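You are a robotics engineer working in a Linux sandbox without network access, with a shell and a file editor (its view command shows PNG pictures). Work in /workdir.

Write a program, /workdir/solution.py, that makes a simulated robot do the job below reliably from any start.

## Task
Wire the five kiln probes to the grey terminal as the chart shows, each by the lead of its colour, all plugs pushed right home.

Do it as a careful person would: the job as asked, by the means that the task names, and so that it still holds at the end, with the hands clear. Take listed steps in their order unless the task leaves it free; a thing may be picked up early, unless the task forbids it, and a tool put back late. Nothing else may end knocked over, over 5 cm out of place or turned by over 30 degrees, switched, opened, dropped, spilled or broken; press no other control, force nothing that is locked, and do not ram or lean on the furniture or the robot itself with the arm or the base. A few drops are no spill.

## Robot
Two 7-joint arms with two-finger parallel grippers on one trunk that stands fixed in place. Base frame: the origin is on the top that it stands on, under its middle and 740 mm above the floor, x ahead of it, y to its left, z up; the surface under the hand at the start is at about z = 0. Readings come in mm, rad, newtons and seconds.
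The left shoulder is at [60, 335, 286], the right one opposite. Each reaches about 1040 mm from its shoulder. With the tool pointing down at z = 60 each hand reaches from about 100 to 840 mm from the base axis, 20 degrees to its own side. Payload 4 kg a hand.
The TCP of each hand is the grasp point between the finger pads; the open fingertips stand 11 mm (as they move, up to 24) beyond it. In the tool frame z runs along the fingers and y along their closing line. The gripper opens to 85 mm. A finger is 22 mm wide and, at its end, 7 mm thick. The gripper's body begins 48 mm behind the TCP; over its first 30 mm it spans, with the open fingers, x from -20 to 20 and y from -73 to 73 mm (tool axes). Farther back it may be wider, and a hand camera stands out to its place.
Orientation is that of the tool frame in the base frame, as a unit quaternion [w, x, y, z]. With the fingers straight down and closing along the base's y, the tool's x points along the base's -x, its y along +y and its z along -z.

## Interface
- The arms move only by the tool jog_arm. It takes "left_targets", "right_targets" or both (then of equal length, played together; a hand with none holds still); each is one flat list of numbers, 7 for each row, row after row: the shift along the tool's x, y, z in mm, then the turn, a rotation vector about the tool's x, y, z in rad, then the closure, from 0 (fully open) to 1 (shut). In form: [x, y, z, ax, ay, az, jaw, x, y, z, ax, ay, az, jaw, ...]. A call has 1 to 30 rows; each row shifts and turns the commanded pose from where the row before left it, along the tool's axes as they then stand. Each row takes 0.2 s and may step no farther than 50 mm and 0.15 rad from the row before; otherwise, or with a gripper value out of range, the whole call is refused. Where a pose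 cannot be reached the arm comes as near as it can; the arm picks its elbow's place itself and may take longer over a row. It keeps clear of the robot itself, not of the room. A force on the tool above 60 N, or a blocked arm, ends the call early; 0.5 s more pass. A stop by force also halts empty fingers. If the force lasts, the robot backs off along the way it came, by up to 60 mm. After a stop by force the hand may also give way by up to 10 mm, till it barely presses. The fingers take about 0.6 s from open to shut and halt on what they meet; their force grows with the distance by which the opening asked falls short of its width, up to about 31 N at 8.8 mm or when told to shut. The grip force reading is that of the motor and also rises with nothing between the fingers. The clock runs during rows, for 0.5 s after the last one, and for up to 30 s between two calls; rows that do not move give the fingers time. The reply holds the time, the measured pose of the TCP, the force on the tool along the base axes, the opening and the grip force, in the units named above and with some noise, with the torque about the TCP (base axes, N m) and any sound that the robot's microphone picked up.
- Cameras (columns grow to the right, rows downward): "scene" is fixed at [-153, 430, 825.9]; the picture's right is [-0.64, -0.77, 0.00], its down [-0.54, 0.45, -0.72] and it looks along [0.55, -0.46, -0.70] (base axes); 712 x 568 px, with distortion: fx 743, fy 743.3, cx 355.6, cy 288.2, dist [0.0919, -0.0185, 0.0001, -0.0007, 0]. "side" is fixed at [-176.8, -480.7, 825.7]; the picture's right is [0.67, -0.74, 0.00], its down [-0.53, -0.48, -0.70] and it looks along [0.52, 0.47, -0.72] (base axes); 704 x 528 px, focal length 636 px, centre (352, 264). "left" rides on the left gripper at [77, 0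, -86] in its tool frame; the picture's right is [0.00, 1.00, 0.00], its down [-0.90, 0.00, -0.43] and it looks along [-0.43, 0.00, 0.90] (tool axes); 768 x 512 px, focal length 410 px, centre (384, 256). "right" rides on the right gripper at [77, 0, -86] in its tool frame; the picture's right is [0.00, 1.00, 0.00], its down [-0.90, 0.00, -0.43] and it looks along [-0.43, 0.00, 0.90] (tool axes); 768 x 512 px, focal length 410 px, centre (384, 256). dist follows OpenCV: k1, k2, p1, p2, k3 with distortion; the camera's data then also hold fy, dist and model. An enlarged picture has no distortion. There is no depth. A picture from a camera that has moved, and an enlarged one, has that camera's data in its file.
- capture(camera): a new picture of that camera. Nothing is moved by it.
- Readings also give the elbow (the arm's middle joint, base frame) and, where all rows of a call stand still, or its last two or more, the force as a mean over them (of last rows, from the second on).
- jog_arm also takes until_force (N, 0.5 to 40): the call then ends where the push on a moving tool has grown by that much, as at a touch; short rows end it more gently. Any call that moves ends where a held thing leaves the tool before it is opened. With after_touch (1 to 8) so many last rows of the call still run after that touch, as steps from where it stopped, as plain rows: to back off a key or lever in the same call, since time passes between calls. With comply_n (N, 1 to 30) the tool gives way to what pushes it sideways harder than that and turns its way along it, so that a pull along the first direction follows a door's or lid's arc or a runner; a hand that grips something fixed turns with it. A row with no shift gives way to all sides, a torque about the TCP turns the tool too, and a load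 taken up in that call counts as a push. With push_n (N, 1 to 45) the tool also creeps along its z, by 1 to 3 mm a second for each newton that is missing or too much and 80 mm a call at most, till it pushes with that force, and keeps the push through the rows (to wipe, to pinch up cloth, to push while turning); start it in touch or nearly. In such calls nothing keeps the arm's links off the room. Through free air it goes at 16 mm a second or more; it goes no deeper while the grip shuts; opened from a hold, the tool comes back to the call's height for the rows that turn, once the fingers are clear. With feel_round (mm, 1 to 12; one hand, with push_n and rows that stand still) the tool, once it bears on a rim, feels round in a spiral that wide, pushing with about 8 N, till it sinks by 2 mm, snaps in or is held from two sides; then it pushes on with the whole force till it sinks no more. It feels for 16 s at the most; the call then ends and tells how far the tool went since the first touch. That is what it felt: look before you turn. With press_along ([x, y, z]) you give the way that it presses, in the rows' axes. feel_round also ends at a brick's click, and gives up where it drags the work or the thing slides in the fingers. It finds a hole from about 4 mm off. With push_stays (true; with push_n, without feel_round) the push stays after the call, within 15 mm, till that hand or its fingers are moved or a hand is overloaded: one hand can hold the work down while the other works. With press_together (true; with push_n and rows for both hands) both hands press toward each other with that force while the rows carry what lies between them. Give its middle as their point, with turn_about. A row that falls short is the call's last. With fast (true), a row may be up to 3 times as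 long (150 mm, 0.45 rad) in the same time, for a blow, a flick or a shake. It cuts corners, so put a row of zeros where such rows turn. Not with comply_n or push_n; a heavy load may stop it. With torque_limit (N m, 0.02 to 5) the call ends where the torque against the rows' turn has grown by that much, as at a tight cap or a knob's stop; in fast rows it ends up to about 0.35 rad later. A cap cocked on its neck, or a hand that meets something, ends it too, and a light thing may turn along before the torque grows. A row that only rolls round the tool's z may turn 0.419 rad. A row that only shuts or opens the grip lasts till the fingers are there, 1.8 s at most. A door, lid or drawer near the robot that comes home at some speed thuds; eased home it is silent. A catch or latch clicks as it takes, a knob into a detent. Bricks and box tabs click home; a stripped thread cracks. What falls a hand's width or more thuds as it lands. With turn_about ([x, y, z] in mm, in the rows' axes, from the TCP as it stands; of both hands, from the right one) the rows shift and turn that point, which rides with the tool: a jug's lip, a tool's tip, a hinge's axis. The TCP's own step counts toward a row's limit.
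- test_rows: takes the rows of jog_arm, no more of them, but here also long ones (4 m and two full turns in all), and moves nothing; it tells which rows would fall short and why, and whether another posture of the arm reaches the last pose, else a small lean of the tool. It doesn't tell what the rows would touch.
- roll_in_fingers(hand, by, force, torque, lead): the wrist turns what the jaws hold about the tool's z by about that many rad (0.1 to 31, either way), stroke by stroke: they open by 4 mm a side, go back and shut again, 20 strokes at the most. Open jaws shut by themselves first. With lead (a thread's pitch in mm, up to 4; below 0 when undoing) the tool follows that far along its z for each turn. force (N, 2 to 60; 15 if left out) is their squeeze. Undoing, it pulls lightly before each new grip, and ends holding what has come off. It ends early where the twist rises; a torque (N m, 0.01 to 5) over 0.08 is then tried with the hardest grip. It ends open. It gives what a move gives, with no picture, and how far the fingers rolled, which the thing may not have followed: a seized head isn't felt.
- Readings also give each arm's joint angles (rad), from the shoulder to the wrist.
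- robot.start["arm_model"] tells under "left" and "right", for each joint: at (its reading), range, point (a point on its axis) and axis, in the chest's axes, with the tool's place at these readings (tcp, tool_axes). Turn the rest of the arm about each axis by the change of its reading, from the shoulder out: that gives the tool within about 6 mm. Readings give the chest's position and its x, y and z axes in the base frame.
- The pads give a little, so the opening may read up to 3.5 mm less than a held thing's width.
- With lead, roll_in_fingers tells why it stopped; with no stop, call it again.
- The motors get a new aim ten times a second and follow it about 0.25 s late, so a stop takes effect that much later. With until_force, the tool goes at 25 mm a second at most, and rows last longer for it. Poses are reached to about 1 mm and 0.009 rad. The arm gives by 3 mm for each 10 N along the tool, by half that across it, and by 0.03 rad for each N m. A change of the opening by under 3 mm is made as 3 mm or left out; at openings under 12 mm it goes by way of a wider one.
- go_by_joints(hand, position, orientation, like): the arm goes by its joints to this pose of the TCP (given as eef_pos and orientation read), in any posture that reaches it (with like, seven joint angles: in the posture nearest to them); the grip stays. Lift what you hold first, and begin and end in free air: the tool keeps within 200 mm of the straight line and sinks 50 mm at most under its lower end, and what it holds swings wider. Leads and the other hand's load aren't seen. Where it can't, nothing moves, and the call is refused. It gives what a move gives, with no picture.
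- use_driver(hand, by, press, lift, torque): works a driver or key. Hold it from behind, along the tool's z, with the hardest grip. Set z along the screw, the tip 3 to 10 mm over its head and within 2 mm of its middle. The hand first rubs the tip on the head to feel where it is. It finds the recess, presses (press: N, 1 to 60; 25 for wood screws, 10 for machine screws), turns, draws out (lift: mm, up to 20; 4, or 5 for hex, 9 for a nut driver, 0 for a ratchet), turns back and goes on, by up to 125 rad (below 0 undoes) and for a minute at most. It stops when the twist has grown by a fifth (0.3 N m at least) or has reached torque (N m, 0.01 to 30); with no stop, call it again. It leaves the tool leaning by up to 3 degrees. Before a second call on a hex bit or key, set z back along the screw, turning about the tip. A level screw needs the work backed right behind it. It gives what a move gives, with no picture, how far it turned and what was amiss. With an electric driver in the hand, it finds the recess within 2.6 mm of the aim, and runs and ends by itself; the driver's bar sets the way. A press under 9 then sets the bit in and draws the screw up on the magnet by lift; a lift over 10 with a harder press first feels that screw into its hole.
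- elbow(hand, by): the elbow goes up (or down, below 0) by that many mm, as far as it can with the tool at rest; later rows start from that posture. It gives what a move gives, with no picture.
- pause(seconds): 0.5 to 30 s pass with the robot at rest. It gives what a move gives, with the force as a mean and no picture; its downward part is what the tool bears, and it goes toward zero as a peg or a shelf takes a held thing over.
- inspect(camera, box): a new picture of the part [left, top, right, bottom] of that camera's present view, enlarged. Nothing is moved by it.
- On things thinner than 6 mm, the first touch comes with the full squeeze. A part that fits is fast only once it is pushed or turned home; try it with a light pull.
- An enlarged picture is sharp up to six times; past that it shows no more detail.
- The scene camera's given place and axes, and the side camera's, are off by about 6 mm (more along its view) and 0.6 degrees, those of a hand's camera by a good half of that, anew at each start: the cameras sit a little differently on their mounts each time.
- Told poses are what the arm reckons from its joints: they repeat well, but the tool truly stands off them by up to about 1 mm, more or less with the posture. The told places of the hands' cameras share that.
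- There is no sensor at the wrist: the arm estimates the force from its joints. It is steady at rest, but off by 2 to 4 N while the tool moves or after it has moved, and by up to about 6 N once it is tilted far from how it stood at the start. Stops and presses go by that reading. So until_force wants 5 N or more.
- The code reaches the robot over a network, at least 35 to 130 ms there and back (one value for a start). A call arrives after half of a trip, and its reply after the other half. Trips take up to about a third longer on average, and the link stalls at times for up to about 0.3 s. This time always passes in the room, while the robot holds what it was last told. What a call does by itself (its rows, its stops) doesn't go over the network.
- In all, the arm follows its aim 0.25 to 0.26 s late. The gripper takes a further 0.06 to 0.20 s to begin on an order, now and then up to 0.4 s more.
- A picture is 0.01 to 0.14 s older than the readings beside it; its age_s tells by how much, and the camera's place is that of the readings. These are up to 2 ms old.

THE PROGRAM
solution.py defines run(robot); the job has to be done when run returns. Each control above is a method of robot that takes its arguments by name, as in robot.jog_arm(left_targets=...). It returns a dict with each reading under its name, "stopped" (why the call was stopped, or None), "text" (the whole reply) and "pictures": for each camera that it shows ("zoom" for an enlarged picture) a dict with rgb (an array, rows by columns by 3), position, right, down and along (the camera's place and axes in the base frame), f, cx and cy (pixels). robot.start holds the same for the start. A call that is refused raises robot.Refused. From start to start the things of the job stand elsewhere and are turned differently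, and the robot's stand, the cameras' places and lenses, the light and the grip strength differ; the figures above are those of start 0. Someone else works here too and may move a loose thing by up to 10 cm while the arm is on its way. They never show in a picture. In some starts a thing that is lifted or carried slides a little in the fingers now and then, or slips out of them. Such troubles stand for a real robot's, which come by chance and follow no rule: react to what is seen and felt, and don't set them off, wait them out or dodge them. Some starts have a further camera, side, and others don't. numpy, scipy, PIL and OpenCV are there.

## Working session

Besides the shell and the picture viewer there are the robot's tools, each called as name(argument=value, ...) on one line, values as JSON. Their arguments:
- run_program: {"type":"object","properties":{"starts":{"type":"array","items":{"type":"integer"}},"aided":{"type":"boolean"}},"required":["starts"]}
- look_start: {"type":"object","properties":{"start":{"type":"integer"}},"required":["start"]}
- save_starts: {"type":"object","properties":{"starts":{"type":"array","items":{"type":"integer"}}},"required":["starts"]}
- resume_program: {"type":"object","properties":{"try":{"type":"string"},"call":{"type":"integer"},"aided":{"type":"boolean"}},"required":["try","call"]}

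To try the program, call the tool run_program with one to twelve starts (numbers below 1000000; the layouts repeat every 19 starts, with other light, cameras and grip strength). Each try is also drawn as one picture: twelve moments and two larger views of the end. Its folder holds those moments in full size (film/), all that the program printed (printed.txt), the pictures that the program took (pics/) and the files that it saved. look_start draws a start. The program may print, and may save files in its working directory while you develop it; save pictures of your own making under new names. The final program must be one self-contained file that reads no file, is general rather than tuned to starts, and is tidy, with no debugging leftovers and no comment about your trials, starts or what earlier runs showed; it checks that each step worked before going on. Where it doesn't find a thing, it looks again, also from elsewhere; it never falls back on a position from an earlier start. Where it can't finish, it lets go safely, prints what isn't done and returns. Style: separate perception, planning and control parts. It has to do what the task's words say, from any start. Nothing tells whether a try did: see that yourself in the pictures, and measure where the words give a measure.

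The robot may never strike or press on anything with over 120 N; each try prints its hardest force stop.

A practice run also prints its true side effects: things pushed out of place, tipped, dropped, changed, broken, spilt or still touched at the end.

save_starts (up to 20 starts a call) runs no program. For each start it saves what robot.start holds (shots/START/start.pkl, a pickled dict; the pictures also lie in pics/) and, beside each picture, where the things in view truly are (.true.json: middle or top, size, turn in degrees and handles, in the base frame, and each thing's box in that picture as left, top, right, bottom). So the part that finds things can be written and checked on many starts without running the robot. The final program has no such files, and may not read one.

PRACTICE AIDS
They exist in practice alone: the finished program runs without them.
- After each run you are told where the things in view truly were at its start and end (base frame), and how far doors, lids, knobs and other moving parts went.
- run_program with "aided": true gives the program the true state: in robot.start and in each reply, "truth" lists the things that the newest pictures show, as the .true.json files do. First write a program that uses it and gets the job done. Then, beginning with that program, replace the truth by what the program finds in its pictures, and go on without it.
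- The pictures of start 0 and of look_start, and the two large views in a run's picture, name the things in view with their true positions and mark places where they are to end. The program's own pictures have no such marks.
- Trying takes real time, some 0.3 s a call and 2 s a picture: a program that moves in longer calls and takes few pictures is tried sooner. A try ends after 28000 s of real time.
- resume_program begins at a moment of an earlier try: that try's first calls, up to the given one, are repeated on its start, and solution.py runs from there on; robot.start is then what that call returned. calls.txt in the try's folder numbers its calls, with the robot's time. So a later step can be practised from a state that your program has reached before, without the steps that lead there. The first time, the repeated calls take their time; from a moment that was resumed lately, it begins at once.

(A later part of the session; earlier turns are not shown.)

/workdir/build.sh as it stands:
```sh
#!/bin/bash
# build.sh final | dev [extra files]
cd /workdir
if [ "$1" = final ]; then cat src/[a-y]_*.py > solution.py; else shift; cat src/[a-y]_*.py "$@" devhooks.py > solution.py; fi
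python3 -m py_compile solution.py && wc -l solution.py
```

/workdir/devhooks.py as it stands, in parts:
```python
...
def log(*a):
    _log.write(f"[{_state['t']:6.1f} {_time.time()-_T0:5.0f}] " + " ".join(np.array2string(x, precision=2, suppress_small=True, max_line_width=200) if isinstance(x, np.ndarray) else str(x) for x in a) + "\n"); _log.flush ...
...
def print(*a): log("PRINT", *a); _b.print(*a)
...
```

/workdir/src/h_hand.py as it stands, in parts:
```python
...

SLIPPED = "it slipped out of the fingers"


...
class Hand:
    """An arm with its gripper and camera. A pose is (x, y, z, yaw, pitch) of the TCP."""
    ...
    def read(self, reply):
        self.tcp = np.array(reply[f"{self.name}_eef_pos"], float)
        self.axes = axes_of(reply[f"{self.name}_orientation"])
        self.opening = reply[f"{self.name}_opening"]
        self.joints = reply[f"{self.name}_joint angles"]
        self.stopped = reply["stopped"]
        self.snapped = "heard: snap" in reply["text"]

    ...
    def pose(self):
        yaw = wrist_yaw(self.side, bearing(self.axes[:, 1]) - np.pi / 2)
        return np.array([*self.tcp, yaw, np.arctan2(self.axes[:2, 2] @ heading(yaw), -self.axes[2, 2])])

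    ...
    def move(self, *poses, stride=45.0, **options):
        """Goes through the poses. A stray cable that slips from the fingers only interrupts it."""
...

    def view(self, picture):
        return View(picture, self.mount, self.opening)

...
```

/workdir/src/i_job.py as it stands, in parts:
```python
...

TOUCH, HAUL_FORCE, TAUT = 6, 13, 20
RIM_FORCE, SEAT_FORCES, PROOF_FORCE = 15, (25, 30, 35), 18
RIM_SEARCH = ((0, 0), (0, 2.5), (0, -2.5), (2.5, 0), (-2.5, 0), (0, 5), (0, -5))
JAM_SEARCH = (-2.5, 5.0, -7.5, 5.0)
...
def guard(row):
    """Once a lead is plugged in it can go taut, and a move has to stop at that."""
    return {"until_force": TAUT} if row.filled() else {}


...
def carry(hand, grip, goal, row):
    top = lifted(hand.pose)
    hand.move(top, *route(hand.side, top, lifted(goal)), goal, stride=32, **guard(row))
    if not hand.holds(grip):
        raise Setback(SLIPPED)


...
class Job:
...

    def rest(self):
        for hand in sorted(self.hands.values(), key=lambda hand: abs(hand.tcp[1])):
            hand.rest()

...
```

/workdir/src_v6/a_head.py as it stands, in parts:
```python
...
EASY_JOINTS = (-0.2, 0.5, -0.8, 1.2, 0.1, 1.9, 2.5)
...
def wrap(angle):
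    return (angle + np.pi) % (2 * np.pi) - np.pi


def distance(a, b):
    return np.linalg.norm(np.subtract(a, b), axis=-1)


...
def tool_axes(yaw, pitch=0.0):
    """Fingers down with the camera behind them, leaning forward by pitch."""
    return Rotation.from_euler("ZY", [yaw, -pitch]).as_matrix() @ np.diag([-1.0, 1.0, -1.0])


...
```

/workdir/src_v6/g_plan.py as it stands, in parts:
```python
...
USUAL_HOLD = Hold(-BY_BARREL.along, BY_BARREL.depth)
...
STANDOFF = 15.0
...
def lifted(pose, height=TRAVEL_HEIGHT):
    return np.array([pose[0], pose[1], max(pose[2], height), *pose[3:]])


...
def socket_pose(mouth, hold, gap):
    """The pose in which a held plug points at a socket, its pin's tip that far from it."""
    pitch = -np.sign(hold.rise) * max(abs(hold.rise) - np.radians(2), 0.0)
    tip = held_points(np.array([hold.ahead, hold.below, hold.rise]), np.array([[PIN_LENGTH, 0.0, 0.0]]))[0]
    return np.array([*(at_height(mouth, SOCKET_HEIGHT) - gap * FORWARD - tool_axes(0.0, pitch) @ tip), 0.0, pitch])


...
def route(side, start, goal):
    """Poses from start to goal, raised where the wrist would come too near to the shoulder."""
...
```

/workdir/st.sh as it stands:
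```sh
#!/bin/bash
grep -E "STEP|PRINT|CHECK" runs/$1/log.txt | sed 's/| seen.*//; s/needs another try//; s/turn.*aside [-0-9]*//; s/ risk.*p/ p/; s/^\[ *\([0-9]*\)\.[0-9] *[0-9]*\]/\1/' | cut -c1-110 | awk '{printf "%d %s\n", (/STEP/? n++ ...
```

```bash
cd /workdir && grep -H "out of reach" runs/0{13,14,15,16,18,19,24}*/log.txt | grep -v "jog l.*right hand out\|jog r.*left hand out" | sed "s/runs.//; s/.log.txt:[^#]*/ /; s/F \[[^]]*\]//; s/{'until_force': \(..\?\)}/G\1/; s/hand out of reach, approached as far as the arm can//; s/(1 is at the shoulder)//" | cut -c1-220; grep -c "get there" runs/0{13,14,15,16,18,19,24}*/log.txt | grep -v ":0"
```

```text
013_start50 #29   jog r 23  [266.0, 328.9, 137.4] yaw -171.4 pitch -19.6  op 85.2 0.0 q [ 1.47  0.98  0.16  0.88  0.21  1.17 -1.31]  ['right : row 23 (row 23: the arm would meet the other arm; short by 17.0 mm and 0.087 
013_start50 #30   jog r 1  [266.3, 328.7, 137.8] yaw -171.4 pitch -19.6  op 85.2 0.0 q [ 1.47  0.98  0.16  0.89  0.21  1.17 -1.31]  ['right : row 1 (row 1: the arm would meet the other arm; short by 17.0 mm and 0.087 rad
013_start50 #287   jog l 30 G20 [290.3, 314.9, 129.8] yaw 7.6 pitch -0.1  op 14.8 36.0 q [-3.05 -0.14 -3.01  2.42 -0.01  0.58  3.06]  ['left : row 30 (row 30: joint 1, 7 at its end ; short by 10.0 mm and 0.14 rad)']
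014_start126 #299   jog l 18 G20 [276.4, 346.9, 133.5] yaw 18.5 pitch 0.4  op 14.8 37.9 q [-3.06 -0.1  -2.86  2.45 -0.04  0.58  3.05]  ['left : row 14 (row 14: joint 1, 7 at its end ; short by 12.0 mm and 0.052 rad)']
014_start126 #318   jog l 26 G20 [284.0, 354.9, 131.0] yaw 20.8 pitch 0.1  op 14.8 37.6 q [-3.07 -0.13 -2.83  2.43 -0.06  0.59  3.07]  ['left : row 21 (row 21: joint 1, 7 at its end ; short by 5.0 mm and 0.035 rad)']
015_start0 #225   jog l 6 G20 [104.9, -30.0, 31.8] yaw -10.6 pitch 0.1  op 14.8 31.7 q [ 1.11  0.67 -0.47  2.12  0.64  0.49  1.26]  ["left : row 1 (row 1: the arm would meet the robot's body; short by 4.0 mm and 0.0 rad)
015_start1 #155   jog r 26  [347.5, 159.3, 158.4] yaw -174.6 pitch -38.0  op 85.1 0.0 q [ 1.92  0.81  0.92  1.72 -0.02  0.56 -1.16]  ["right : row 24 (row 24: the arm would meet the robot's body; short by 16.0 mm and 0.1
016_start19 #272   jog l 30 G20 [356.3, -298.3, 222.8] yaw 1.3 pitch 0.2  op 42.0 0.0 q [ 1.13  1.23 -0.55  0.02  0.55  1.89  1.98]  ['left : row 23 (row 23: joint 4 at its end ; short by 9.0 mm and 0.0 rad)']
016_start21 #322   jog r 7  [152.7, 216.1, 120.8] yaw -26.9 pitch -0.0  op 17.8 0.1 q [ 1.33  0.75 -0.12  1.37  0.1   1.02  1.2 ]  ['right : row 4 (row 4: the arm would meet the other arm; short by 3.0 mm and 0.052 rad)'
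016_start21 #323   jog r 14  [152.6, 217.1, 122.8] yaw -26.9 pitch -0.1  op 17.8 0.2 q [ 1.33  0.75 -0.12  1.37  0.1   1.03  1.2 ]  ['right : row 1 (row 1: the arm would meet the other arm; short by 7.0 mm and 0.0 rad)']
016_start21 #325   jog r 14  [152.8, 216.4, 126.6] yaw -26.9 pitch -0.1  op 17.8 0.0 q [ 1.33  0.74 -0.12  1.36  0.1   1.03  1.2 ]  ['right : row 1 (row 1: the arm would meet the other arm; short by 4.0 mm and 0.0 rad)']
016_start21 #339   jog r 7  [155.1, 217.7, 125.1] yaw -24.0 pitch -0.2  op 18.5 0.1 q [ 1.12  0.81 -0.51  1.34  0.41  1.09  1.03]  ['right : row 4 (row 4: the arm would meet the other arm; short by 5.0 mm and 0.105 rad)'
016_start22 #172   jog l 30 G20 [391.7, -269.3, 118.5] yaw -1.2 pitch -10.9  op 27.7 0.1 q [ 1.    1.39 -0.63  0.02  0.48  1.86  2.12]  ['left : row 8 (row 8: joint 4 at its end ; short by 8.0 mm and 0.0 rad)']
016_start22 #543   jog r 30 G20 [396.4, 249.8, 256.4] yaw 0.5 pitch -2.2  op 27.7 0.1 q [ 1.03  1.18 -0.34  0.02  0.3   1.98  2.1 ]  ['right : row 26 (row 26: joint 4 at its end ; short by 5.0 mm and 0.0 rad)']
016_start27 #355   jog r 30 G20 [448.2, 224.7, 254.2] yaw 0.3 pitch -0.9  op 24.1 0.0 q [ 0.95  1.19 -0.55  0.02  0.53  1.95  2.18]  ['right : row 26 (row 26: joint 4 at its end ; short by 7.0 mm and 0.0 rad)']
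016_start27 #395   jog r 30 G20 [439.6, 224.9, 276.2] yaw -0.1 pitch -0.0  op 28.1 0.1 q [ 0.96  1.15 -0.52  0.02  0.51  1.97  2.16]  ['right : row 29 (row 29: joint 4 at its end ; short by 5.0 mm and 0.0 rad)']
016_start32 #796   jog r 7 G20 [105.4, 5.5, 30.8] yaw 15.9 pitch 0.3  op 6.5 34.2 q [ 1.08  0.65 -0.49  2.2   0.74  0.45  1.25]  ["right : row 1 (row 1: the arm would meet the robot's body; short by 5.0 mm and 0.0 rad)"]
018_start22 #262   jog l 30 G20 [390.7, -268.0, 248.6] yaw -0.5 pitch -0.2  op 27.7 0.1 q [ 1.06  1.19 -0.62  0.02  0.61  1.93  2.07]  ['left : row 25 (row 25: joint 4 at its end ; short by 4.0 mm and 0.0 rad)']
019_start198 #296   jog r 30 G20 [345.5, 294.8, 239.0] yaw 15.9 pitch 0.1  op 42.2 0.1 q [ 1.13  1.19 -0.49  0.06  0.48  1.9   2.26]  ['right : row 25 (row 25: joint 4 at its end ; short by 9.0 mm and 0.0 rad)']
024_start216 #297   jog l 30 G20 [185.9, -252.8, 137.4] yaw 3.2 pitch -0.1  op 85.3 0.1 q [ 1.16  0.87 -0.43  1.15  0.35  1.2   1.51]  ['left : row 3 (row 3: the arm would meet the other arm; short by 5.0 mm and 0.0 rad)
024_start221 #142   jog l 24 G20 [291.4, 313.3, 130.0] yaw 7.2 pitch -0.1  op 14.8 41.6 q [-3.05 -0.14 -3.01  2.42 -0.02  0.58  3.06]  ['left : row 22 (row 22: joint 1, 3, 7 at its end ; short by 15.0 mm and 0.122 rad)']
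024_start221 #159   jog l 24 G20 [291.7, 310.3, 130.3] yaw 6.7 pitch -0.1  op 14.8 41.6 q [-3.05 -0.14 -3.02  2.42 -0.02  0.58  3.06]  ['left : row 22 (row 22: joint 1, 3, 7 at its end ; short by 16.0 mm and 0.122 rad)']
024_start221 #266   jog l 19 G20 [277.3, 347.2, 131.9] yaw 17.6 pitch 0.1  op 14.8 41.6 q [-3.06 -0.11 -2.87  2.45 -0.03  0.58  3.06]  ['left : row 15 (row 15: joint 1, 7 at its end ; short by 11.0 mm and 0.052 rad)']
runs/013_start50/log.txt:2
runs/014_start126/log.txt:2
runs/015_start0/log.txt:1
runs/016_start21/log.txt:2
runs/016_start32/log.txt:1
runs/024_start221/log.txt:3
```

```bash
cd /workdir && cat > t42.py <<'E'
import re,glob,numpy as np
# joint 2 at the pick and at the socket for each insertion
rows=[]
for f in sorted(sum((glob.glob(f'runs/{p}_*/log.txt') for p in '013 014 016 018 019 024'.split()),[])):
    for blk in open(f).read().split('] STEP ')[1:]:
        h=blk.split('\n')[0]
        if '-> None' in h: continue
        q=[(l,np.array(re.search(r' q \[([^]]*)\]',l)[1].split(),float)) for l in blk.split('\n') if f'jog {h[0]}' in l]
        k=next((i for i,(l,_) in enumerate(q) if re.search(r'op 1[2-6]\.\d [1-9]\d',l)),None)
        if k is None or k+2>=len(q): continue
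        rows.append((f[5:17],h[:5],re.search(r'-> (\[.*?\])',h)[1],q[k+1][1][:3],q[k+2][1][:3],'get there' in blk))
print(len(rows),sum(r[3][1]<0 for r in rows),sum(r[4][1]<0 for r in rows))
for r in rows:
    if r[4][1]<0 or r[5]: print(*r)
E
python3 t42.py
```

```text
582 10 10
013_start50/ left  [358. -48.] [-1.11 -0.5  -1.95] [-1.85 -0.68 -2.65] False
013_start50/ left  [358. 325.] [-1.25 -0.66 -1.75] [-3.05 -0.14 -3.01] True
014_start126 left  [360. 401.] [-1.06 -0.56 -1.82] [-3.06 -0.1  -2.86] True
014_start126 left  [360. 401.] [-1.23 -0.6  -1.82] [-3.07 -0.13 -2.83] True
024_start221 left  [357. -49.] [-1.02 -0.59 -1.87] [-1.81 -0.69 -2.59] False
024_start221 left  [361. 327.] [-1.18 -0.65 -1.82] [-3.05 -0.14 -3.01] True
024_start221 left  [361. 327.] [-1.23 -0.66 -2.  ] [-3.05 -0.14 -3.02] True
024_start221 left  [360. 403.] [-1.24 -0.43 -2.18] [-3.06 -0.11 -2.87] True
024_start221 left  [361. 252.] [-1.11 -0.58 -1.81] [-2.84 -0.37 -3.03] False
024_start221 right [ 357. -269.] [-1.47 -0.34 -2.35] [-2.91 -0.36 -3.06] False
```

```bash
cd /workdir && cat > x_elbow.py <<'E'


def run(robot):
    hand = Hand.__new__(Hand); hand.robot, hand.name, hand.side, hand.gap, hand.tugged = robot, "left", 1.0, 0, False
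    hand.read(robot.start)
    goal = socket_pose(np.array([361., 327.]), USUAL_HOLD, STANDOFF)
    hand.move(lifted(hand.pose, 170), until_force=TAUT)
    for like in (np.array(hand.joints) * (1, -1, 1, 1, 1, 1, 1) + (np.pi, 0, np.pi, 0, 0, 0, 0), EASY_JOINTS):
        try:
            r = robot.go_by_joints(hand="left", position=hand.tcp.tolist(), orientation=np.roll(Rotation.from_matrix(hand.axes).as_quat(), 1).tolist(), like=list(map(float, like)))
            hand.read(r); log(r["text"][-300:]); break
        except robot.Refused as e: pass
    try:
        hand.move(lifted(goal), goal, stride=32, until_force=TAUT); log("THERE")
    except Setback as s: log(s)
E
./build.sh dev x_elbow.py
```

```text
1746 solution.py
```

resume_program(try="024_start221", call=142, aided=true)

```text
start 221: the program ran to its end; ended at 295 s after 3 calls; force stops 0; side effects: kiln yellow lead a is still touched; picture: runs/026_start221/film.png
truly, at the start (base frame, mm): red lead middle [231.0, -60.0, 3.0]; red plug middle [234.0, 199.0, 7.0], turned 178.0 degrees; red plug middle [234.0, -320.0, 7.0], turned 1.0 degrees; yellow lead middle [201.0, 179.0, 4.0]; yellow plug middle [202.0, 438.0, 7.0], turned -2.0 degrees; yellow plug middle [219.0, -77.0, 8.0], turned -153.0 degrees; green lead middle [209.0, 42.0, 4.0]; green plug middle [217.0, 299.0, 7.0], turned -3.0 degrees; green plug middle [206.0, -215.0, 7.0], turned -175.0 degrees; black lead middle [322.0, 97.0, 3.0]; black plug middle [307.0, 357.0, 7.0], turned -177.0 degrees; black plug middle [340.0, -162.0, 7.0], turned 4.0 degrees; blue lead middle [121.0, 14.0, 3.0]; blue plug middle [133.0, 274.0, 7.0], turned -2.0 degrees; blue plug middle [108.0, -246.0, 7.0], turned 177.0 degrees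; wiring chart middle [606.0, -15.0, 133.0], turned -93.0 degrees
truly, at the end (base frame, mm): red lead middle [229.0, -60.0, 3.0]; red plug middle [232.0, 200.0, 8.0], turned 180.0 degrees; red plug middle [233.0, -320.0, 8.0], turned 174.0 degrees; yellow lead middle [254.0, 190.0, 27.0]; yellow plug middle [309.0, 327.0, 49.0], turned -90.0 degrees; yellow plug middle [355.0, 50.0, 50.0], turned -91.0 degrees; green lead middle [211.0, 50.0, 4.0]; green plug middle [217.0, 311.0, 8.0], turned -178.0 degrees; green plug middle [208.0, -210.0, 8.0], turned 0.0 degrees; black lead middle [279.0, -103.0, 23.0]; black plug middle [355.0, -50.0, 50.0], turned -90.0 degrees; black plug middle [355.0, -165.0, 50.0], turned -90.0 degrees; blue lead middle [122.0, 16.0, 3.0]; blue plug middle [134.0, 276.0, 8.0], turned 15.0 degrees; blue plug middle [109.0, -244.0, 8.0], turned 42.0 degrees
```

```bash
cd /workdir && cut -c1-330 runs/026_start221/log.txt
```

```text
[ 281.7    28] #1   jog l 1 {'until_force': 20} [290.1, 312.7, 170.5] yaw 7.2 pitch -0.1 F [1.2, 0.6, 1.5] op 14.8 41.5 q [-3.01 -0.03 -2.98  2.34 -0.01  0.77  3.06]  
[ 290.2    44] #2   go_ l 0  [289.8, 312.7, 170.7] yaw 7.5 pitch -0.1 F [0.8, 2.4, 0.6] op 14.8 41.5 q [ 0.06  0.03 -0.01  2.34  0.    0.77  2.94]  
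[ 290.2    44] [-1.4, 1.5, 0.5]
right_torque: [-0.26, -0.22, 0.03]
right_opening: 85.1
right_grasp_force: 0.1
right_joint angles: [-0.464, 0.367, -0.267, 1.192, 0.087, 1.593, 2.356]
right_elbow: [191.1, -401.9, 678.9]
chest position: [0.1, 0.1, 285.8]
chest axes: [[1.0, 0.0, 0.0], [0.0, 1.0, 0.0], [0.0, 0.0, 1.0]]
[ 295.0    56] #3   jog l 4 {'until_force': 20} [296.5, 327.6, 69.3] yaw 0.1 pitch 0.0 F [0.7, 2.3, -0.4] op 14.8 42.0 q [-0.23  0.38 -0.29  2.49  0.36  0.31  2.76]  
[ 295.0    56] THERE
```

```bash
cd /workdir && python3 - <<'E'
def sub(p,*pairs):
    s=open(p).read()
    for a,b in pairs:
        assert s.count(a)==1,(p,a,s.count(a)); s=s.replace(a,b)
    open(p,'w').write(s)
s=open('src/h_hand.py').read()
old=s[s.index("    def rest(self):"):s.index("    def view(self, picture):")]
sub('src/h_hand.py',(old,'''    def go_by_joints(self, pose, like):
        orientation = np.roll(Rotation.from_matrix(tool_axes(*pose[3:])).as_quat(), 1)
        with suppress(self.robot.Refused):
            self.read(self.robot.go_by_joints(hand=self.name, position=pose[:3].tolist(),
                                              orientation=orientation.tolist(), like=[*map(float, like)]))

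    def rest(self):
        """Goes through free air to its resting pose, in a posture that leaves all joints room to turn."""
        self.go_by_joints(self.resting, EASY_JOINTS)

    def is_wound_up(self):
        return distance(self.joints[:3], EASY_JOINTS[:3]) > 1.2

    def can_unwind(self):
        return self.is_wound_up() and -0.2 < self.joints[1] < 0

    def unwind(self):
        """Stands the upper arm upright, where its two twisting joints can turn back while the tool hardly stirs."""
        self.move(lifted(self.pose, self.tcp[2] + 40), until_force=TAUT)
        first, lean, third, *others = self.joints
        self.go_by_joints(self.pose, (wrap(first + np.pi), -lean, wrap(third + np.pi), *others))

'''))
sub('src/i_job.py',("""    top = lifted(hand.pose)
    hand.move(top, *route(hand.side, top, lifted(goal)), goal, stride=32, **guard(row))
""","""    def go():
        top = lifted(hand.pose)
        hand.move(top, *route(hand.side, top, lifted(goal)), goal, stride=32, **guard(row))

    try:
        go()
    except Setback:
        if hand.stopped or not hand.can_unwind():
            raise
        hand.unwind()
        go()
"""),
("TOUCH, HAUL_FORCE, TAUT = 6, 13, 20\n",""))
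sub('src/h_hand.py',('SLIPPED = "it slipped out of the fingers"\n','TOUCH, HAUL_FORCE, TAUT = 6, 13, 20\nSLIPPED = "it slipped out of the fingers"\n'))
E
./st.sh 024_start216 1 30 | cut -c1-120; ./st.sh 024_start218 1 30 | cut -c1-120
```

```text
1 42 STEP right black barrel at [ 389. -350.] yaw -93  -> [ 462. -215.] cost -1.79 p014 
2 68 STEP left black barrel at [393. 197.] yaw 90  -> [462. -99.] cost -3.39 p018 
3 75 STEP left black ends at [394. 199.] yaw 91  -> None cost -1.80 p021 
4 103 STEP left black barrel at [318. 183.] yaw 111  -> [462. -99.] cost -0.94 p024 
5 152 STEP left red ends at [424. 329.] yaw 85  -> None cost 0.63 p028 
6 189 STEP left red barrel at [359. 334.] yaw 79  -> [460. 349.] cost -1.44 p031 
7 230 STEP right red barrel at [ 308. -111.] yaw -109  -> [462.  48.] cost -0.43 p035 
8 276 STEP right green ends at [ 290. -273.] yaw -90  -> None cost 2.49 p039 
8 292 PRINT The green plug : it slipped out of the fingers.
9 304 STEP right green barrel at [ 310. -267.] yaw -80  -> [461.  98.] cost 1.37 p042 
10 356 STEP left green ends at [282. 290.] yaw 80  -> None cost 0.75 p046 
11 397 STEP left green barrel at [296. 176.] yaw 55  -> [461. 199.] cost -1.28 p049 
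12 440 STEP right blue ends at [ 239. -192.] yaw -87  -> None cost 2.65 p053 
13 481 STEP right blue barrel at [ 300. -189.] yaw -85  -> [ 461. -321.] cost 1.18 p056 
14 527 STEP left blue barrel at [239.  96.] yaw 95  -> [463. -49.] cost -0.89 p060 
15 573 STEP left yellow ends at [ 186. -267.] yaw -87  -> None cost 2.89 p064 
15 578 PRINT The yellow plug : there is no free place within reach.
16 585 STEP right yellow ends at [ 186. -267.] yaw -86  -> None cost 2.91 p067 
17 627 STEP right yellow barrel at [ 332. -236.] yaw -90  -> [462.  -3.] cost 0.39 p070 
18 672 STEP left yellow ends at [131. 280.] yaw 80  -> None cost 1.37 p074 
19 716 STEP left yellow barrel at [296. 176.] yaw 63  -> [460. 274.] cost -1.05 p077 
19 770 CHECK p080 [('red', 32.0), ('yellow', 31.5), ('green', 30.5), ('red', 30.5), ('green', 30.5)]
19 770 CHECK p081 [('blue', 30.5), ('black', 29.5), ('yellow', 29.5), ('blue', 29.0), ('black', 29.0)]
19 979 CHECK p082 [('red', 31.5), ('yellow', 31.0), ('green', 31.0), ('red', 30.5), ('green', 30.5)]
19 979 CHECK p083 [('blue', 30.5), ('black', 29.5), ('yellow', 29.5), ('blue', 29.5), ('black', 29.5)]
19 979 PRINT All five probes are wired.
1 42 STEP right black barrel at [ 366. -243.] yaw -84  -> [ 461. -216.] cost -1.61 p014 
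2 70 STEP left black ends at [404. 219.] yaw 73  -> None cost -1.77 p018 
3 105 STEP left black barrel at [236. 178.] yaw 123  -> [ 461. -100.] cost -1.15 p021 
4 116 STEP right black barrel at [235. 178.] yaw 122  -> None cost 1.46 p024 
5 146 STEP left black barrel at [232. 118.] yaw 144  -> [ 461. -100.] cost -0.51 p027 
6 196 STEP right red ends at [ 378. -356.] yaw -105  -> None cost 1.07 p031 
7 235 STEP left red ends at [349. 107.] yaw 96  -> None cost 1.84 p034 
8 273 STEP right red barrel at [ 346. -389.] yaw -98  -> [459.  51.] cost -0.53 p037 
9 329 STEP left red barrel at [273. 123.] yaw 90  -> [460. 352.] cost -1.24 p041 
10 382 STEP right blue barrel at [ 306. -139.] yaw -110  -> [ 461. -322.] cost 1.29 p045 
11 432 STEP left blue ends at [402. 126.] yaw 83  -> None cost -1.19 p049 
11 446 PRINT The blue plug : the hand was held back.
12 472 STEP right blue ends at [413. 124.] yaw 71  -> None cost -0.88 p052 
13 479 STEP right blue ends at [414. 124.] yaw 73  -> None cost 0.10 p055 
14 529 STEP left blue barrel at [266.  60.] yaw 70  -> [461. -50.] cost -1.20 p058 
15 575 STEP right green barrel at [ 300. -252.] yaw -96  -> [459. 101.] cost 2.22 p062 
15 585 PRINT The green plug : the fingers missed it.
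16 608 STEP left green barrel at [303. 243.] yaw 81  -> [460. 201.] cost 0.61 p065 
17 652 STEP right green barrel at [ 303. -228.] yaw -85  -> [459. 101.] cost -1.11 p069 
18 704 STEP left yellow ends at [211. 258.] yaw 83  -> None cost 2.75 p073 
19 746 STEP left yellow barrel at [329. 227.] yaw 82  -> [460. 276.] cost 0.88 p076 
20 790 STEP right yellow barrel at [ 180. -120.] yaw -106  -> [459.   2.] cost -0.94 p080 
20 842 CHECK p083 [('red', 30.0), ('yellow', 30.5), ('green', 29.5), ('red', 30.0), ('green', 29.5)]
20 842 CHECK p084 [('blue', 29.0), ('black', 28.0), ('yellow', 29.5), ('blue', 29.0), ('black', 28.0)]
20 1060 CHECK p085 [('red', 29.5), ('yellow', 30.0), ('green', 29.5), ('red', 29.5), ('green', 29.5)]
20 1060 CHECK p086 [('blue', 28.5), ('black', 28.0), ('yellow', 29.5), ('blue', 28.5), ('black', 28.0)]
20 1060 PRINT All five probes are wired.
```

```bash
cd /workdir && rm -rf src_v6 && cp -r src src_v6 && cat > x_note.py <<'E'


_nt = Job.note_tugs
def _n(self):
    if any(h.tugged for h in self.hands.values()): log("TUG")
    _nt(self)
Job.note_tugs = _n
_pi = Job.press_in
def _p(self, socket, gap):
    log("PRESS", socket.colour, socket.xy, gap); _pi(self, socket, gap)
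Job.press_in = _p
_uw = Hand.unwind
def _u(self):
    log("UNWIND"); _uw(self)
Hand.unwind = _u
E
./build.sh dev x_note.py
```

```text
1767 solution.py
```

run_program(starts=[240,259,278,219,222,212], aided=true)

```text
start 240: the program ran to its end; ended at 1283 s after 619 calls; force stops 0; side effects: none; picture: runs/027_start240/film.png
truly, at the start (base frame, mm): red lead middle [231.0, -60.0, 3.0]; red plug middle [234.0, 199.0, 7.0], turned 178.0 degrees; red plug middle [234.0, -320.0, 7.0], turned 1.0 degrees; yellow lead middle [201.0, 179.0, 4.0]; yellow plug middle [202.0, 438.0, 7.0], turned -2.0 degrees; yellow plug middle [219.0, -77.0, 8.0], turned -153.0 degrees; green lead middle [209.0, 42.0, 4.0]; green plug middle [217.0, 299.0, 7.0], turned -3.0 degrees; green plug middle [206.0, -215.0, 7.0], turned -175.0 degrees; black lead middle [322.0, 97.0, 3.0]; black plug middle [307.0, 357.0, 7.0], turned -177.0 degrees; black plug middle [340.0, -162.0, 7.0], turned 4.0 degrees; blue lead middle [121.0, 14.0, 3.0]; blue plug middle [133.0, 274.0, 7.0], turned -2.0 degrees; blue plug middle [108.0, -246.0, 7.0], turned 177.0 degrees; wiring chart middle [606.0, -15.0, 133.0], turned -93.0 degrees
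truly, at the end (base frame, mm): red lead middle [273.0, 250.0, 42.0]; red plug middle [355.0, 400.0, 50.0], turned 90.0 degrees; red plug middle [355.0, 100.0, 50.0], turned 90.0 degrees; yellow lead middle [250.0, 190.0, 24.0]; yellow plug middle [355.0, 325.0, 50.0], turned -91.0 degrees; yellow plug middle [355.0, 50.0, 50.0], turned -92.0 degrees; green lead middle [252.0, 177.0, 24.0]; green plug middle [355.0, 250.0, 50.0], turned -89.0 degrees; green plug middle [355.0, 150.0, 50.0], turned -90.0 degrees; black lead middle [298.0, -40.0, 25.0]; black plug middle [355.0, -50.0, 50.0], turned 90.0 degrees; black plug middle [355.0, -165.0, 50.0], turned 95.0 degrees; blue lead middle [271.0, -111.0, 22.0]; blue plug middle [355.0, 0.0, 50.0], turned -90.0 degrees; blue plug middle [355.0, -270.0, 50.0], turned 90.0 degrees; wiring chart middle [606.0, -15.0, 133.0], turned -93.0 degrees
The black plug needs another try: the arm didn't get there.
The black plug needs another try: the fingers missed it.
The red plug needs another try: the hand was held back.
The blue plug needs another try: it sits badly in the fingers.
The blue plug needs another try: there is no free place within reach.
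All five probes are wired.

start 259: the program ran to its end; ended at 1019 s after 718 calls; force stops 0; side effects: none; picture: runs/027_start259/film.png
truly, at the start (base frame, mm): red lead middle [231.0, -60.0, 3.0]; red plug middle [234.0, 199.0, 7.0], turned 178.0 degrees; red plug middle [234.0, -320.0, 7.0], turned 1.0 degrees; yellow lead middle [201.0, 179.0, 4.0]; yellow plug middle [202.0, 438.0, 7.0], turned -2.0 degrees; yellow plug middle [219.0, -77.0, 8.0], turned -153.0 degrees; green lead middle [209.0, 42.0, 4.0]; green plug middle [217.0, 299.0, 7.0], turned -3.0 degrees; green plug middle [206.0, -215.0, 7.0], turned -175.0 degrees; black lead middle [322.0, 97.0, 3.0]; black plug middle [307.0, 357.0, 7.0], turned -177.0 degrees; black plug middle [340.0, -162.0, 7.0], turned 4.0 degrees; blue lead middle [121.0, 14.0, 3.0]; blue plug middle [133.0, 274.0, 7.0], turned -2.0 degrees; blue plug middle [108.0, -246.0, 7.0], turned 177.0 degrees; wiring chart middle [606.0, -15.0, 133.0], turned -93.0 degrees
truly, at the end (base frame, mm): red lead middle [289.0, 219.0, 39.0]; red plug middle [355.0, 400.0, 50.0], turned 90.0 degrees; red plug middle [355.0, 100.0, 50.0], turned 90.0 degrees; yellow lead middle [245.0, 187.0, 19.0]; yellow plug middle [355.0, 325.0, 50.0], turned -91.0 degrees; yellow plug middle [355.0, 50.0, 50.0], turned 87.0 degrees; green lead middle [253.0, 158.0, 29.0]; green plug middle [355.0, 250.0, 50.0], turned -90.0 degrees; green plug middle [355.0, 150.0, 50.0], turned 90.0 degrees; black lead middle [335.0, 92.0, 3.0]; black plug middle [306.0, 351.0, 8.0], turned 152.0 degrees; black plug middle [351.0, -167.0, 8.0], turned 26.0 degrees; blue lead middle [232.0, -131.0, 25.0]; blue plug middle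 [355.0, 0.0, 50.0], turned 88.0 degrees; blue plug middle [355.0, -270.0, 50.0], turned 92.0 degrees; wiring chart middle [606.0, -15.0, 133.0], turned -93.0 degrees
The black plug needs another try: the arm didn't get there.
The black plug needs another try: it slipped out of the fingers.
The blue plug needs another try: it slipped out of the fingers.
The blue plug needs another try: it sits badly in the fingers.
The blue plug needs another try: there is no free place within reach.
The blue plug needs another try: there is no free place within reach.
The blue plug needs another try: the arm didn't get there.
The blue plug needs another try: the arm didn't get there.
The blue plug needs another try: there is no free place within reach.
Not done: the black lead isn't in at the probe, the black lead isn't in at the terminal.

start 278: the program ran to its end; ended at 1477 s after 675 calls; force stops 0; side effects: none; picture: runs/027_start278/film.png
truly, at the start (base frame, mm): red lead middle [231.0, -60.0, 3.0]; red plug middle [234.0, 199.0, 7.0], turned 178.0 degrees; red plug middle [234.0, -320.0, 7.0], turned 1.0 degrees; yellow lead middle [201.0, 179.0, 4.0]; yellow plug middle [202.0, 438.0, 7.0], turned -2.0 degrees; yellow plug middle [219.0, -77.0, 8.0], turned -153.0 degrees; green lead middle [209.0, 42.0, 4.0]; green plug middle [217.0, 299.0, 7.0], turned -3.0 degrees; green plug middle [206.0, -215.0, 7.0], turned -175.0 degrees; black lead middle [322.0, 97.0, 3.0]; black plug middle [307.0, 357.0, 7.0], turned -177.0 degrees; black plug middle [340.0, -162.0, 7.0], turned 4.0 degrees; blue lead middle [121.0, 14.0, 3.0]; blue plug middle [133.0, 274.0, 7.0], turned -2.0 degrees; blue plug middle [108.0, -246.0, 7.0], turned 177.0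 degrees; wiring chart middle [606.0, -15.0, 133.0], turned -93.0 degrees
truly, at the end (base frame, mm): red lead middle [297.0, 212.0, 30.0]; red plug middle [355.0, 400.0, 50.0], turned 90.0 degrees; red plug middle [355.0, 100.0, 50.0], turned 90.0 degrees; yellow lead middle [307.0, 169.0, 32.0]; yellow plug middle [355.0, 325.0, 50.0], turned -90.0 degrees; yellow plug middle [355.0, 50.0, 50.0], turned 90.0 degrees; green lead middle [303.0, 144.0, 24.0]; green plug middle [355.0, 250.0, 50.0], turned -90.0 degrees; green plug middle [355.0, 150.0, 50.0], turned -90.0 degrees; black lead middle [291.0, -26.0, 30.0]; black plug middle [355.0, -50.0, 50.0], turned -90.0 degrees; black plug middle [355.0, -165.0, 50.0], turned -90.0 degrees; blue lead middle [233.0, -121.0, 25.0]; blue plug middle [355.0, 0.0, 50.0], turned -89.0 degrees; blue plug middle [355.0, -270.0, 50.0], turned -91.0 degrees; wiring chart middle [606.0, -15.0, 133.0], turned -93.0 degrees
The black plug needs another try: the arm didn't get there.
The blue plug needs another try: the fingers missed it.
The blue plug needs another try: the arm didn't get there.
All five probes are wired.

start 219: the program ran to its end; ended at 818 s after 364 calls; force stops 0; side effects: none; picture: runs/027_start219/film.png
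truly, at the start (base frame, mm): red lead middle [386.0, -110.0, 4.0]; red plug middle [347.0, 147.0, 7.0], turned 7.0 degrees; red plug middle [425.0, -367.0, 7.0], turned -172.0 degrees; yellow lead middle [179.0, 55.0, 3.0]; yellow plug middle [191.0, 315.0, 7.0], turned 177.0 degrees; yellow plug middle [169.0, -205.0, 7.0], turned -2.0 degrees; green lead middle [307.0, 8.0, 3.0]; green plug middle [317.0, 268.0, 7.0], turned 177.0 degrees; green plug middle [297.0, -252.0, 7.0], turned -2.0 degrees; black lead middle [366.0, -7.0, 3.0]; black plug middle [366.0, 253.0, 7.0], turned 180.0 degrees; black plug middle [366.0, -267.0, 7.0], turned 1.0 degrees; blue lead middle [248.0, -49.0, 3.0]; blue plug middle [270.0, 210.0, 7.0], turned -4.0 degrees; blue plug middle [225.0, -308.0, 7.0], turned 174.0 degrees; wiring chart middle [698.0, -55.0, 133.0], turned -93.0 degrees
truly, at the end (base frame, mm): red lead middle [390.0, 155.0, 28.0]; red plug middle [455.0, 350.0, 50.0], turned 86.0 degrees; red plug middle [455.0, 50.0, 50.0], turned 85.0 degrees; yellow lead middle [333.0, 140.0, 26.0]; yellow plug middle [455.0, 275.0, 50.0], turned 89.0 degrees; yellow plug middle [455.0, 0.0, 50.0], turned 93.0 degrees; green lead middle [321.0, 135.0, 20.0]; green plug middle [455.0, 200.0, 50.0], turned -7.0 degrees; green plug middle [455.0, 100.0, 50.0], turned -96.0 degrees; black lead middle [389.0, -74.0, 27.0]; black plug middle [455.0, -100.0, 50.0], turned -86.0 degrees; black plug middle [455.0, -215.0, 50.0], turned 93.0 degrees; blue lead middle [331.0, -189.0, 22.0]; blue plug middle [455.0, -50.0, 50.0], turned -81.0 degrees; blue plug middle [455.0, -320.0, 50.0], turned 94.0 degrees; wiring chart middle [698.0, -55.0, 133.0], turned -93.0 degrees
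The blue plug needs another try: it slipped out of the fingers.
All five probes are wired.

start 222: the program ran to its end; ended at 777 s after 345 calls; force stops 0; side effects: none; picture: runs/027_start222/film.png
truly, at the start (base frame, mm): red lead middle [298.0, -134.0, 4.0]; red plug middle [311.0, 116.0, 7.0], turned -17.0 degrees; red plug middle [313.0, -388.0, 7.0], turned 177.0 degrees; yellow lead middle [124.0, 6.0, 3.0]; yellow plug middle [137.0, 266.0, 7.0], turned 177.0 degrees; yellow plug middle [112.0, -254.0, 7.0], turned -2.0 degrees; green lead middle [255.0, -166.0, 3.0]; green plug middle [251.0, 94.0, 7.0], turned -180.0 degrees; green plug middle [259.0, -426.0, 7.0], turned 1.0 degrees; black lead middle [316.0, -4.0, 3.0]; black plug middle [328.0, 250.0, 7.0], turned 1.0 degrees; black plug middle [234.0, -246.0, 8.0], turned 155.0 degrees; blue lead middle [198.0, -130.0, 3.0]; blue plug middle [184.0, 129.0, 7.0], turned 4.0 degrees; blue plug middle [212.0, -390.0, 7.0], turned -177.0 degrees; wiring chart middle [646.0, -120.0, 133.0], turned -89.0 degrees
truly, at the end (base frame, mm): red lead middle [289.0, 151.0, 21.0]; red plug middle [405.0, 300.0, 50.0], turned 88.0 degrees; red plug middle [405.0, 0.0, 50.0], turned -93.0 degrees; yellow lead middle [290.0, 109.0, 27.0]; yellow plug middle [405.0, 225.0, 50.0], turned -86.0 degrees; yellow plug middle [405.0, -50.0, 50.0], turned -91.0 degrees; green lead middle [272.0, 94.0, 20.0]; green plug middle [405.0, 150.0, 50.0], turned 88.0 degrees; green plug middle [405.0, 50.0, 50.0], turned -93.0 degrees; black lead middle [317.0, -164.0, 20.0]; black plug middle [405.0, -150.0, 50.0], turned -88.0 degrees; black plug middle [405.0, -265.0, 50.0], turned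 90.0 degrees; blue lead middle [283.0, -241.0, 22.0]; blue plug middle [405.0, -100.0, 50.0], turned -83.0 degrees; blue plug middle [405.0, -370.0, 50.0], turned 91.0 degrees; wiring chart middle [646.0, -120.0, 133.0], turned -89.0 degrees
All five probes are wired.

start 212: the program ran to its end; ended at 927 s after 411 calls; force stops 0; side effects: none; picture: runs/027_start212/film.png
truly, at the start (base frame, mm): red lead middle [288.0, -48.0, 3.0]; red plug middle [279.0, 211.0, 7.0], turned 2.0 degrees; red plug middle [295.0, -308.0, 7.0], turned -179.0 degrees; yellow lead middle [146.0, 50.0, 3.0]; yellow plug middle [142.0, 309.0, 7.0], turned -180.0 degrees; yellow plug middle [151.0, -210.0, 7.0], turned 1.0 degrees; green lead middle [246.0, 30.0, 3.0]; green plug middle [246.0, 290.0, 7.0], turned 179.0 degrees; green plug middle [246.0, -230.0, 7.0], turned 1.0 degrees; black lead middle [340.0, 119.0, 3.0]; black plug middle [355.0, 379.0, 7.0], turned 177.0 degrees; black plug middle [328.0, -140.0, 7.0], turned -2.0 degrees; blue lead middle [196.0, 111.0, 3.0]; blue plug middle [183.0, 370.0, 7.0], turned 3.0 degrees; blue plug middle [208.0, -149.0, 7.0], turned -178.0 degrees; wiring chart middle [646.0, 4.0, 133.0], turned -93.0 degrees
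truly, at the end (base frame, mm): red lead middle [340.0, 248.0, 23.0]; red plug middle [405.0, 400.0, 50.0], turned -89.0 degrees; red plug middle [405.0, 100.0, 50.0], turned -90.0 degrees; yellow lead middle [282.0, 189.0, 25.0]; yellow plug middle [405.0, 325.0, 50.0], turned -86.0 degrees; yellow plug middle [405.0, 50.0, 50.0], turned 93.0 degrees; green lead middle [273.0, 181.0, 20.0]; green plug middle [405.0, 250.0, 50.0], turned 79.0 degrees; green plug middle [405.0, 150.0, 50.0], turned -100.0 degrees; black lead middle [309.0, -30.0, 26.0]; black plug middle [405.0, -50.0, 50.0], turned -87.0 degrees; black plug middle [405.0, -165.0, 50.0], turned 95.0 degrees; blue lead middle [281.0, -137.0, 23.0]; blue plug middle [405.0, 0.0, 50.0], turned -82.0 degrees; blue plug middle [405.0, -270.0, 50.0], turned 98.0 degrees; wiring chart middle [646.0, 4.0, 133.0], turned -93.0 degrees
The blue plug needs another try: it slipped out of the fingers.
All five probes are wired.
```

```bash
cd /workdir; ./st.sh 027_start259 1 60 | cut -c1-120; grep -c UNWIND runs/027*/log.txt; grep -H "out of reach" runs/027*/log.txt | grep -v "jog l.*right hand out\|jog r.*left hand out" | sed "s/runs.//; s/.log.txt:[^#]*/ /; s/F \[[^]]*\]//; s/{'until_force': \(..\?\)}/G\1/; s/hand out of reach, approached as far as the arm can//; s/(1 is at the shoulder)//" | cut -c1-220
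```

```text
1 43 STEP left black ends at [308. 363.] yaw 93  -> None cost 0.06 p014 
2 51 STEP right black ends at [306. 362.] yaw 94  -> None cost 0.94 p017 
2 59 PRINT The black plug : the arm didn't get there.
3 64 STEP left yellow pin at [242. -85.] yaw -87  -> None cost 1.01 p019 
4 86 STEP right red ends at [ 243. -346.] yaw -125  -> None cost 1.09 p022 
5 108 STEP left black ends at [ 342. -168.] yaw -91  -> None cost 1.10 p025 
5 123 PRINT The black plug : it slipped out of the fingers.
6 131 STEP right green ends at [ 212. -228.] yaw -85  -> None cost 2.44 p028 
7 153 STEP left green ends at [233. 301.] yaw 102  -> None cost 1.08 p031 
8 177 STEP left yellow ends at [308. 192.] yaw 106  -> None cost 0.68 p034 
9 200 STEP left yellow barrel at [228. 118.] yaw 137  -> [360. 325.] cost 2.03 p037 
10 230 STEP left green barrel at [241.  64.] yaw -151  -> None cost 2.56 p041 
11 260 STEP right yellow barrel at [125. -86.] yaw -104  -> [360.  49.] cost -0.82 p044 
12 318 STEP right green barrel at [226. 123.] yaw -131  -> [360. 250.] cost -0.82 p048 
13 364 STEP right green barrel at [ 265. -119.] yaw -66  -> [360. 150.] cost -3.50 p052 
14 413 STEP right red barrel at [154.  -2.] yaw -121  -> [360.  99.] cost 1.66 p056 
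15 460 STEP right red barrel at [149. 153.] yaw -147  -> None cost 1.01 p060 
16 519 STEP left red barrel at [137.  46.] yaw -161  -> [360. 400.] cost 0.25 p063 
17 589 STEP left blue ends at [135. 279.] yaw 90  -> None cost 2.83 p067 
17 612 PRINT The blue plug : it slipped out of the fingers.
18 625 STEP left blue barrel at [192. 128.] yaw 109  -> [362.   3.] cost 0.75 p070 
18 665 PRINT The blue plug : it sits badly in the fingers.
19 681 STEP left blue barrel at [184.  71.] yaw 104  -> [362.   3.] cost 0.22 p074 
20 725 STEP left blue ends at [ 108. -294.] yaw -59  -> None cost 1.48 p078 
20 731 PRINT The blue plug : there is no free place within reach.
21 743 STEP left blue ends at [ 109. -294.] yaw -58  -> None cost 2.98 p081 
21 749 PRINT The blue plug : there is no free place within reach.
22 761 STEP left blue ends at [ 108. -294.] yaw -59  -> None cost 4.58 p084 
22 775 PRINT The blue plug : the arm didn't get there.
23 790 STEP left blue cable at [  69. -159.] yaw 90  -> None cost 6.65 p087 
23 799 PRINT The blue plug : the arm didn't get there.
24 805 STEP left blue ends at [ 107. -298.] yaw -67  -> None cost 6.76 p090 
24 811 PRINT The blue plug : there is no free place within reach.
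25 823 STEP right blue cable at [ 88. -86.] yaw -130  -> None cost 7.53 p093 
26 877 STEP left blue barrel at [  83. -131.] yaw -109  -> None cost 1.66 p096 
27 918 STEP right blue barrel at [195. -93.] yaw -54  -> [ 361. -269.] cost -1.25 p099 
27 975 CHECK p108 [('red', 30.0), ('yellow', 30.5), ('green', 29.5), ('red', 29.5), ('green', 29.0)]
27 975 CHECK p109 [('blue', 29.0), ('yellow', 29.0), ('blue', 27.5)]
27 985 CHECK p112 [('red', 30.0), ('yellow', 30.5), ('green', 29.5), ('red', 29.5), ('green', 29.0)]
27 985 CHECK p113 [('blue', 29.0), ('yellow', 28.0), ('blue', 27.5)]
27 994 CHECK p116 [('red', 30.0), ('yellow', 30.5), ('green', 29.5), ('red', 29.5), ('green', 29.0)]
27 994 CHECK p117 [('blue', 28.5), ('yellow', 28.5), ('blue', 27.5)]
27 1007 CHECK p124 [('red', 30.0), ('yellow', 30.0), ('green', 29.5), ('red', 29.5), ('green', 29.0)]
27 1007 CHECK p125 [('blue', 28.5), ('yellow', 28.0), ('blue', 27.5)]
27 1016 CHECK p128 [('red', 30.0), ('yellow', 30.5), ('green', 29.5), ('red', 29.5), ('green', 29.0)]
27 1016 CHECK p129 [('blue', 28.5), ('yellow', 28.5), ('blue', 27.0)]
27 1016 PRINT Not done: the black lead isn't in at the probe, the black lead isn't in at the terminal.
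runs/027_start212/log.txt:0
runs/027_start219/log.txt:0
runs/027_start222/log.txt:0
runs/027_start240/log.txt:0
runs/027_start259/log.txt:1
runs/027_start278/log.txt:0
027_start240 #44   jog r 23  [268.4, 324.9, 139.8] yaw -169.0 pitch -20.0  op 85.1 0.1 q [ 1.64  1.    0.62  0.94 -0.22  1.14 -1.05]  ['right : row 23 (row 23: the arm would meet the other arm; short by 23.0 mm and 0.122
027_start240 #45   jog r 1  [268.3, 324.8, 140.5] yaw -168.9 pitch -20.0  op 85.1 0.1 q [ 1.64  1.    0.62  0.95 -0.22  1.13 -1.04]  ['right : row 1 (row 1: the arm would meet the other arm; short by 23.0 mm and 0.122 ra
027_start240 #481   jog l 30 G20 [122.3, -218.1, 195.4] yaw -0.2 pitch -0.1  op 85.1 0.0 q [ 1.11  0.75 -0.67  1.27  0.46  1.26  1.36]  ['left : row 13 (row 13: the arm would meet the other arm; short by 5.0 mm and 0.0 r
027_start259 #44   jog r 23  [265.5, 328.4, 137.0] yaw -170.3 pitch -20.0  op 85.2 0.1 q [ 1.56  0.99  0.38  0.91  0.01  1.15 -1.19]  ['right : row 23 (row 23: the arm would meet the other arm; short by 17.0 mm and 0.087
027_start259 #45   jog r 1  [266.1, 328.4, 137.6] yaw -170.4 pitch -20.1  op 85.2 0.1 q [ 1.56  0.99  0.38  0.91  0.01  1.15 -1.19]  ['right : row 1 (row 1: the arm would meet the other arm; short by 17.0 mm and 0.087 ra
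027_start259 #283   jog l 30 G20 [282.5, 362.0, 132.9] yaw 22.3 pitch -0.1  op 14.8 40.7 q [-3.05 -0.13 -2.79  2.42 -0.06  0.6   3.06]  ['left : row 30 (row 30: joint 1, 7 at its end ; short by 7.0 mm and 0.052 rad)']
027_start259 #444   jog l 5 G20 [114.5, -274.4, 39.9] yaw 32.0 pitch -39.6  op 30.0 40.2 q [ 0.86  1.06 -0.54  1.48 -0.39  0.62  1.78]  ["left : row 2 (row 2: the arm would meet the robot's body; short by 20.0 mm and 0.0
027_start259 #446   jog l 30 G20 [114.6, -274.4, 39.8] yaw 32.1 pitch -39.7  op 42.0 0.0 q [ 0.86  1.06 -0.54  1.47 -0.39  0.62  1.78]  ["left : row 1 (row 1: the arm would meet the robot's body; short by 8.0 mm and 0.0 
027_start259 #447   jog l 16  [114.6, -274.5, 39.8] yaw 32.1 pitch -39.7  op 42.0 0.1 q [ 0.86  1.06 -0.54  1.47 -0.39  0.62  1.78]  ["left : row 1 (row 1: the arm would meet the robot's body; short by 30.0 mm and 0.0 ra
027_start259 #448   jog l 16  [114.6, -274.5, 39.8] yaw 32.1 pitch -39.7  op 42.0 0.0 q [ 0.86  1.06 -0.54  1.47 -0.39  0.62  1.78]  ["left : row 1 (row 1: the arm would meet the robot's body; short by 30.0 mm and 0.0 ra
027_start259 #480   jog l 5  [67.8, -173.4, 130.6] yaw 89.9 pitch 0.2  op 18.4 0.0 q [ 1.63  0.64  0.13  1.57 -0.1   0.95  0.1 ]  ['left : row 1 (row 1: the arm would meet the other arm; short by 15.0 mm and 0.087 rad)']
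027_start259 #481   jog l 30 G20 [68.0, -173.5, 136.0] yaw 89.9 pitch 0.1  op 18.4 0.0 q [ 1.63  0.63  0.13  1.56 -0.1   0.96  0.1 ]  ['left : row 2 (row 2: the arm would meet the other arm; short by 5.0 mm and 0.0 rad)'
027_start278 #49   jog r 23  [263.6, 328.2, 140.7] yaw -169.6 pitch -19.6  op 85.2 0.1 q [ 1.63  1.    0.58  0.93 -0.19  1.15 -1.08]  ['right : row 23 (row 23: the arm would meet the other arm; short by 17.0 mm and 0.087
027_start278 #50   jog r 1  [264.6, 329.2, 140.2] yaw -169.9 pitch -19.6  op 85.2 0.0 q [ 1.63  1.    0.58  0.92 -0.19  1.15 -1.09]  ['right : row 1 (row 1: the arm would meet the other arm; short by 17.0 mm and 0.087 ra
027_start278 #484   jog l 6 G20 [154.4, -242.3, 38.3] yaw -5.3 pitch 0.2  op 14.7 22.8 q [ 1.18  0.97 -0.44  1.32  0.45  0.96  1.52]  ['left : row 2 (row 2: the arm would meet the other arm; short by 3.0 mm and 0.0 rad)'
027_start278 #486   jog l 30 G20 [154.5, -242.4, 40.6] yaw -5.3 pitch 0.1  op 26.4 0.1 q [ 1.18  0.96 -0.45  1.31  0.45  0.96  1.52]  ['left : row 1 (row 1: the arm would meet the other arm; short by 6.0 mm and 0.0 rad)'
027_start278 #487   jog l 14  [154.5, -242.3, 40.2] yaw -5.3 pitch 0.1  op 26.4 0.1 q [ 1.18  0.96 -0.45  1.31  0.45  0.96  1.52]  ['left : row 1 (row 1: the arm would meet the other arm; short by 45.0 mm and 0.0 rad)']
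027_start278 #488   jog l 14  [154.4, -242.2, 40.3] yaw -5.3 pitch 0.1  op 26.4 0.0 q [ 1.18  0.96 -0.45  1.31  0.45  0.96  1.52]  ['left : row 1 (row 1: the arm would meet the other arm; short by 45.0 mm and 0.0 rad)']
027_start278 #489   jog r 7  [342.8, -233.2, 381.4] yaw -6.8 pitch -19.3  op 85.2 0.0 q [-0.64  0.46 -1.34  1.44  0.2   1.82  2.32]  ['right : row 7 (row 7: the arm would meet the other arm; short by 39.0 mm and 0.14 rad
027_start278 #586   jog l 30 G20 [196.7, -320.5, 153.4] yaw 137.8 pitch -0.1  op 42.0 0.1 q [ 1.07  1.24 -1.32  0.7   1.17  1.66 -1.02]  ['left : row 15 (row 15: the arm would meet the other arm; short by 9.0 mm and 0.0 
027_start278 #669   jog l 30 G20 [344.5, -270.3, 254.6] yaw -1.3 pitch -3.8  op 27.6 0.0 q [ 1.1   1.18 -0.42  0.02  0.36  1.99  2.03]  ['left : row 26 (row 26: joint 4 at its end ; short by 4.0 mm and 0.0 rad)']
```

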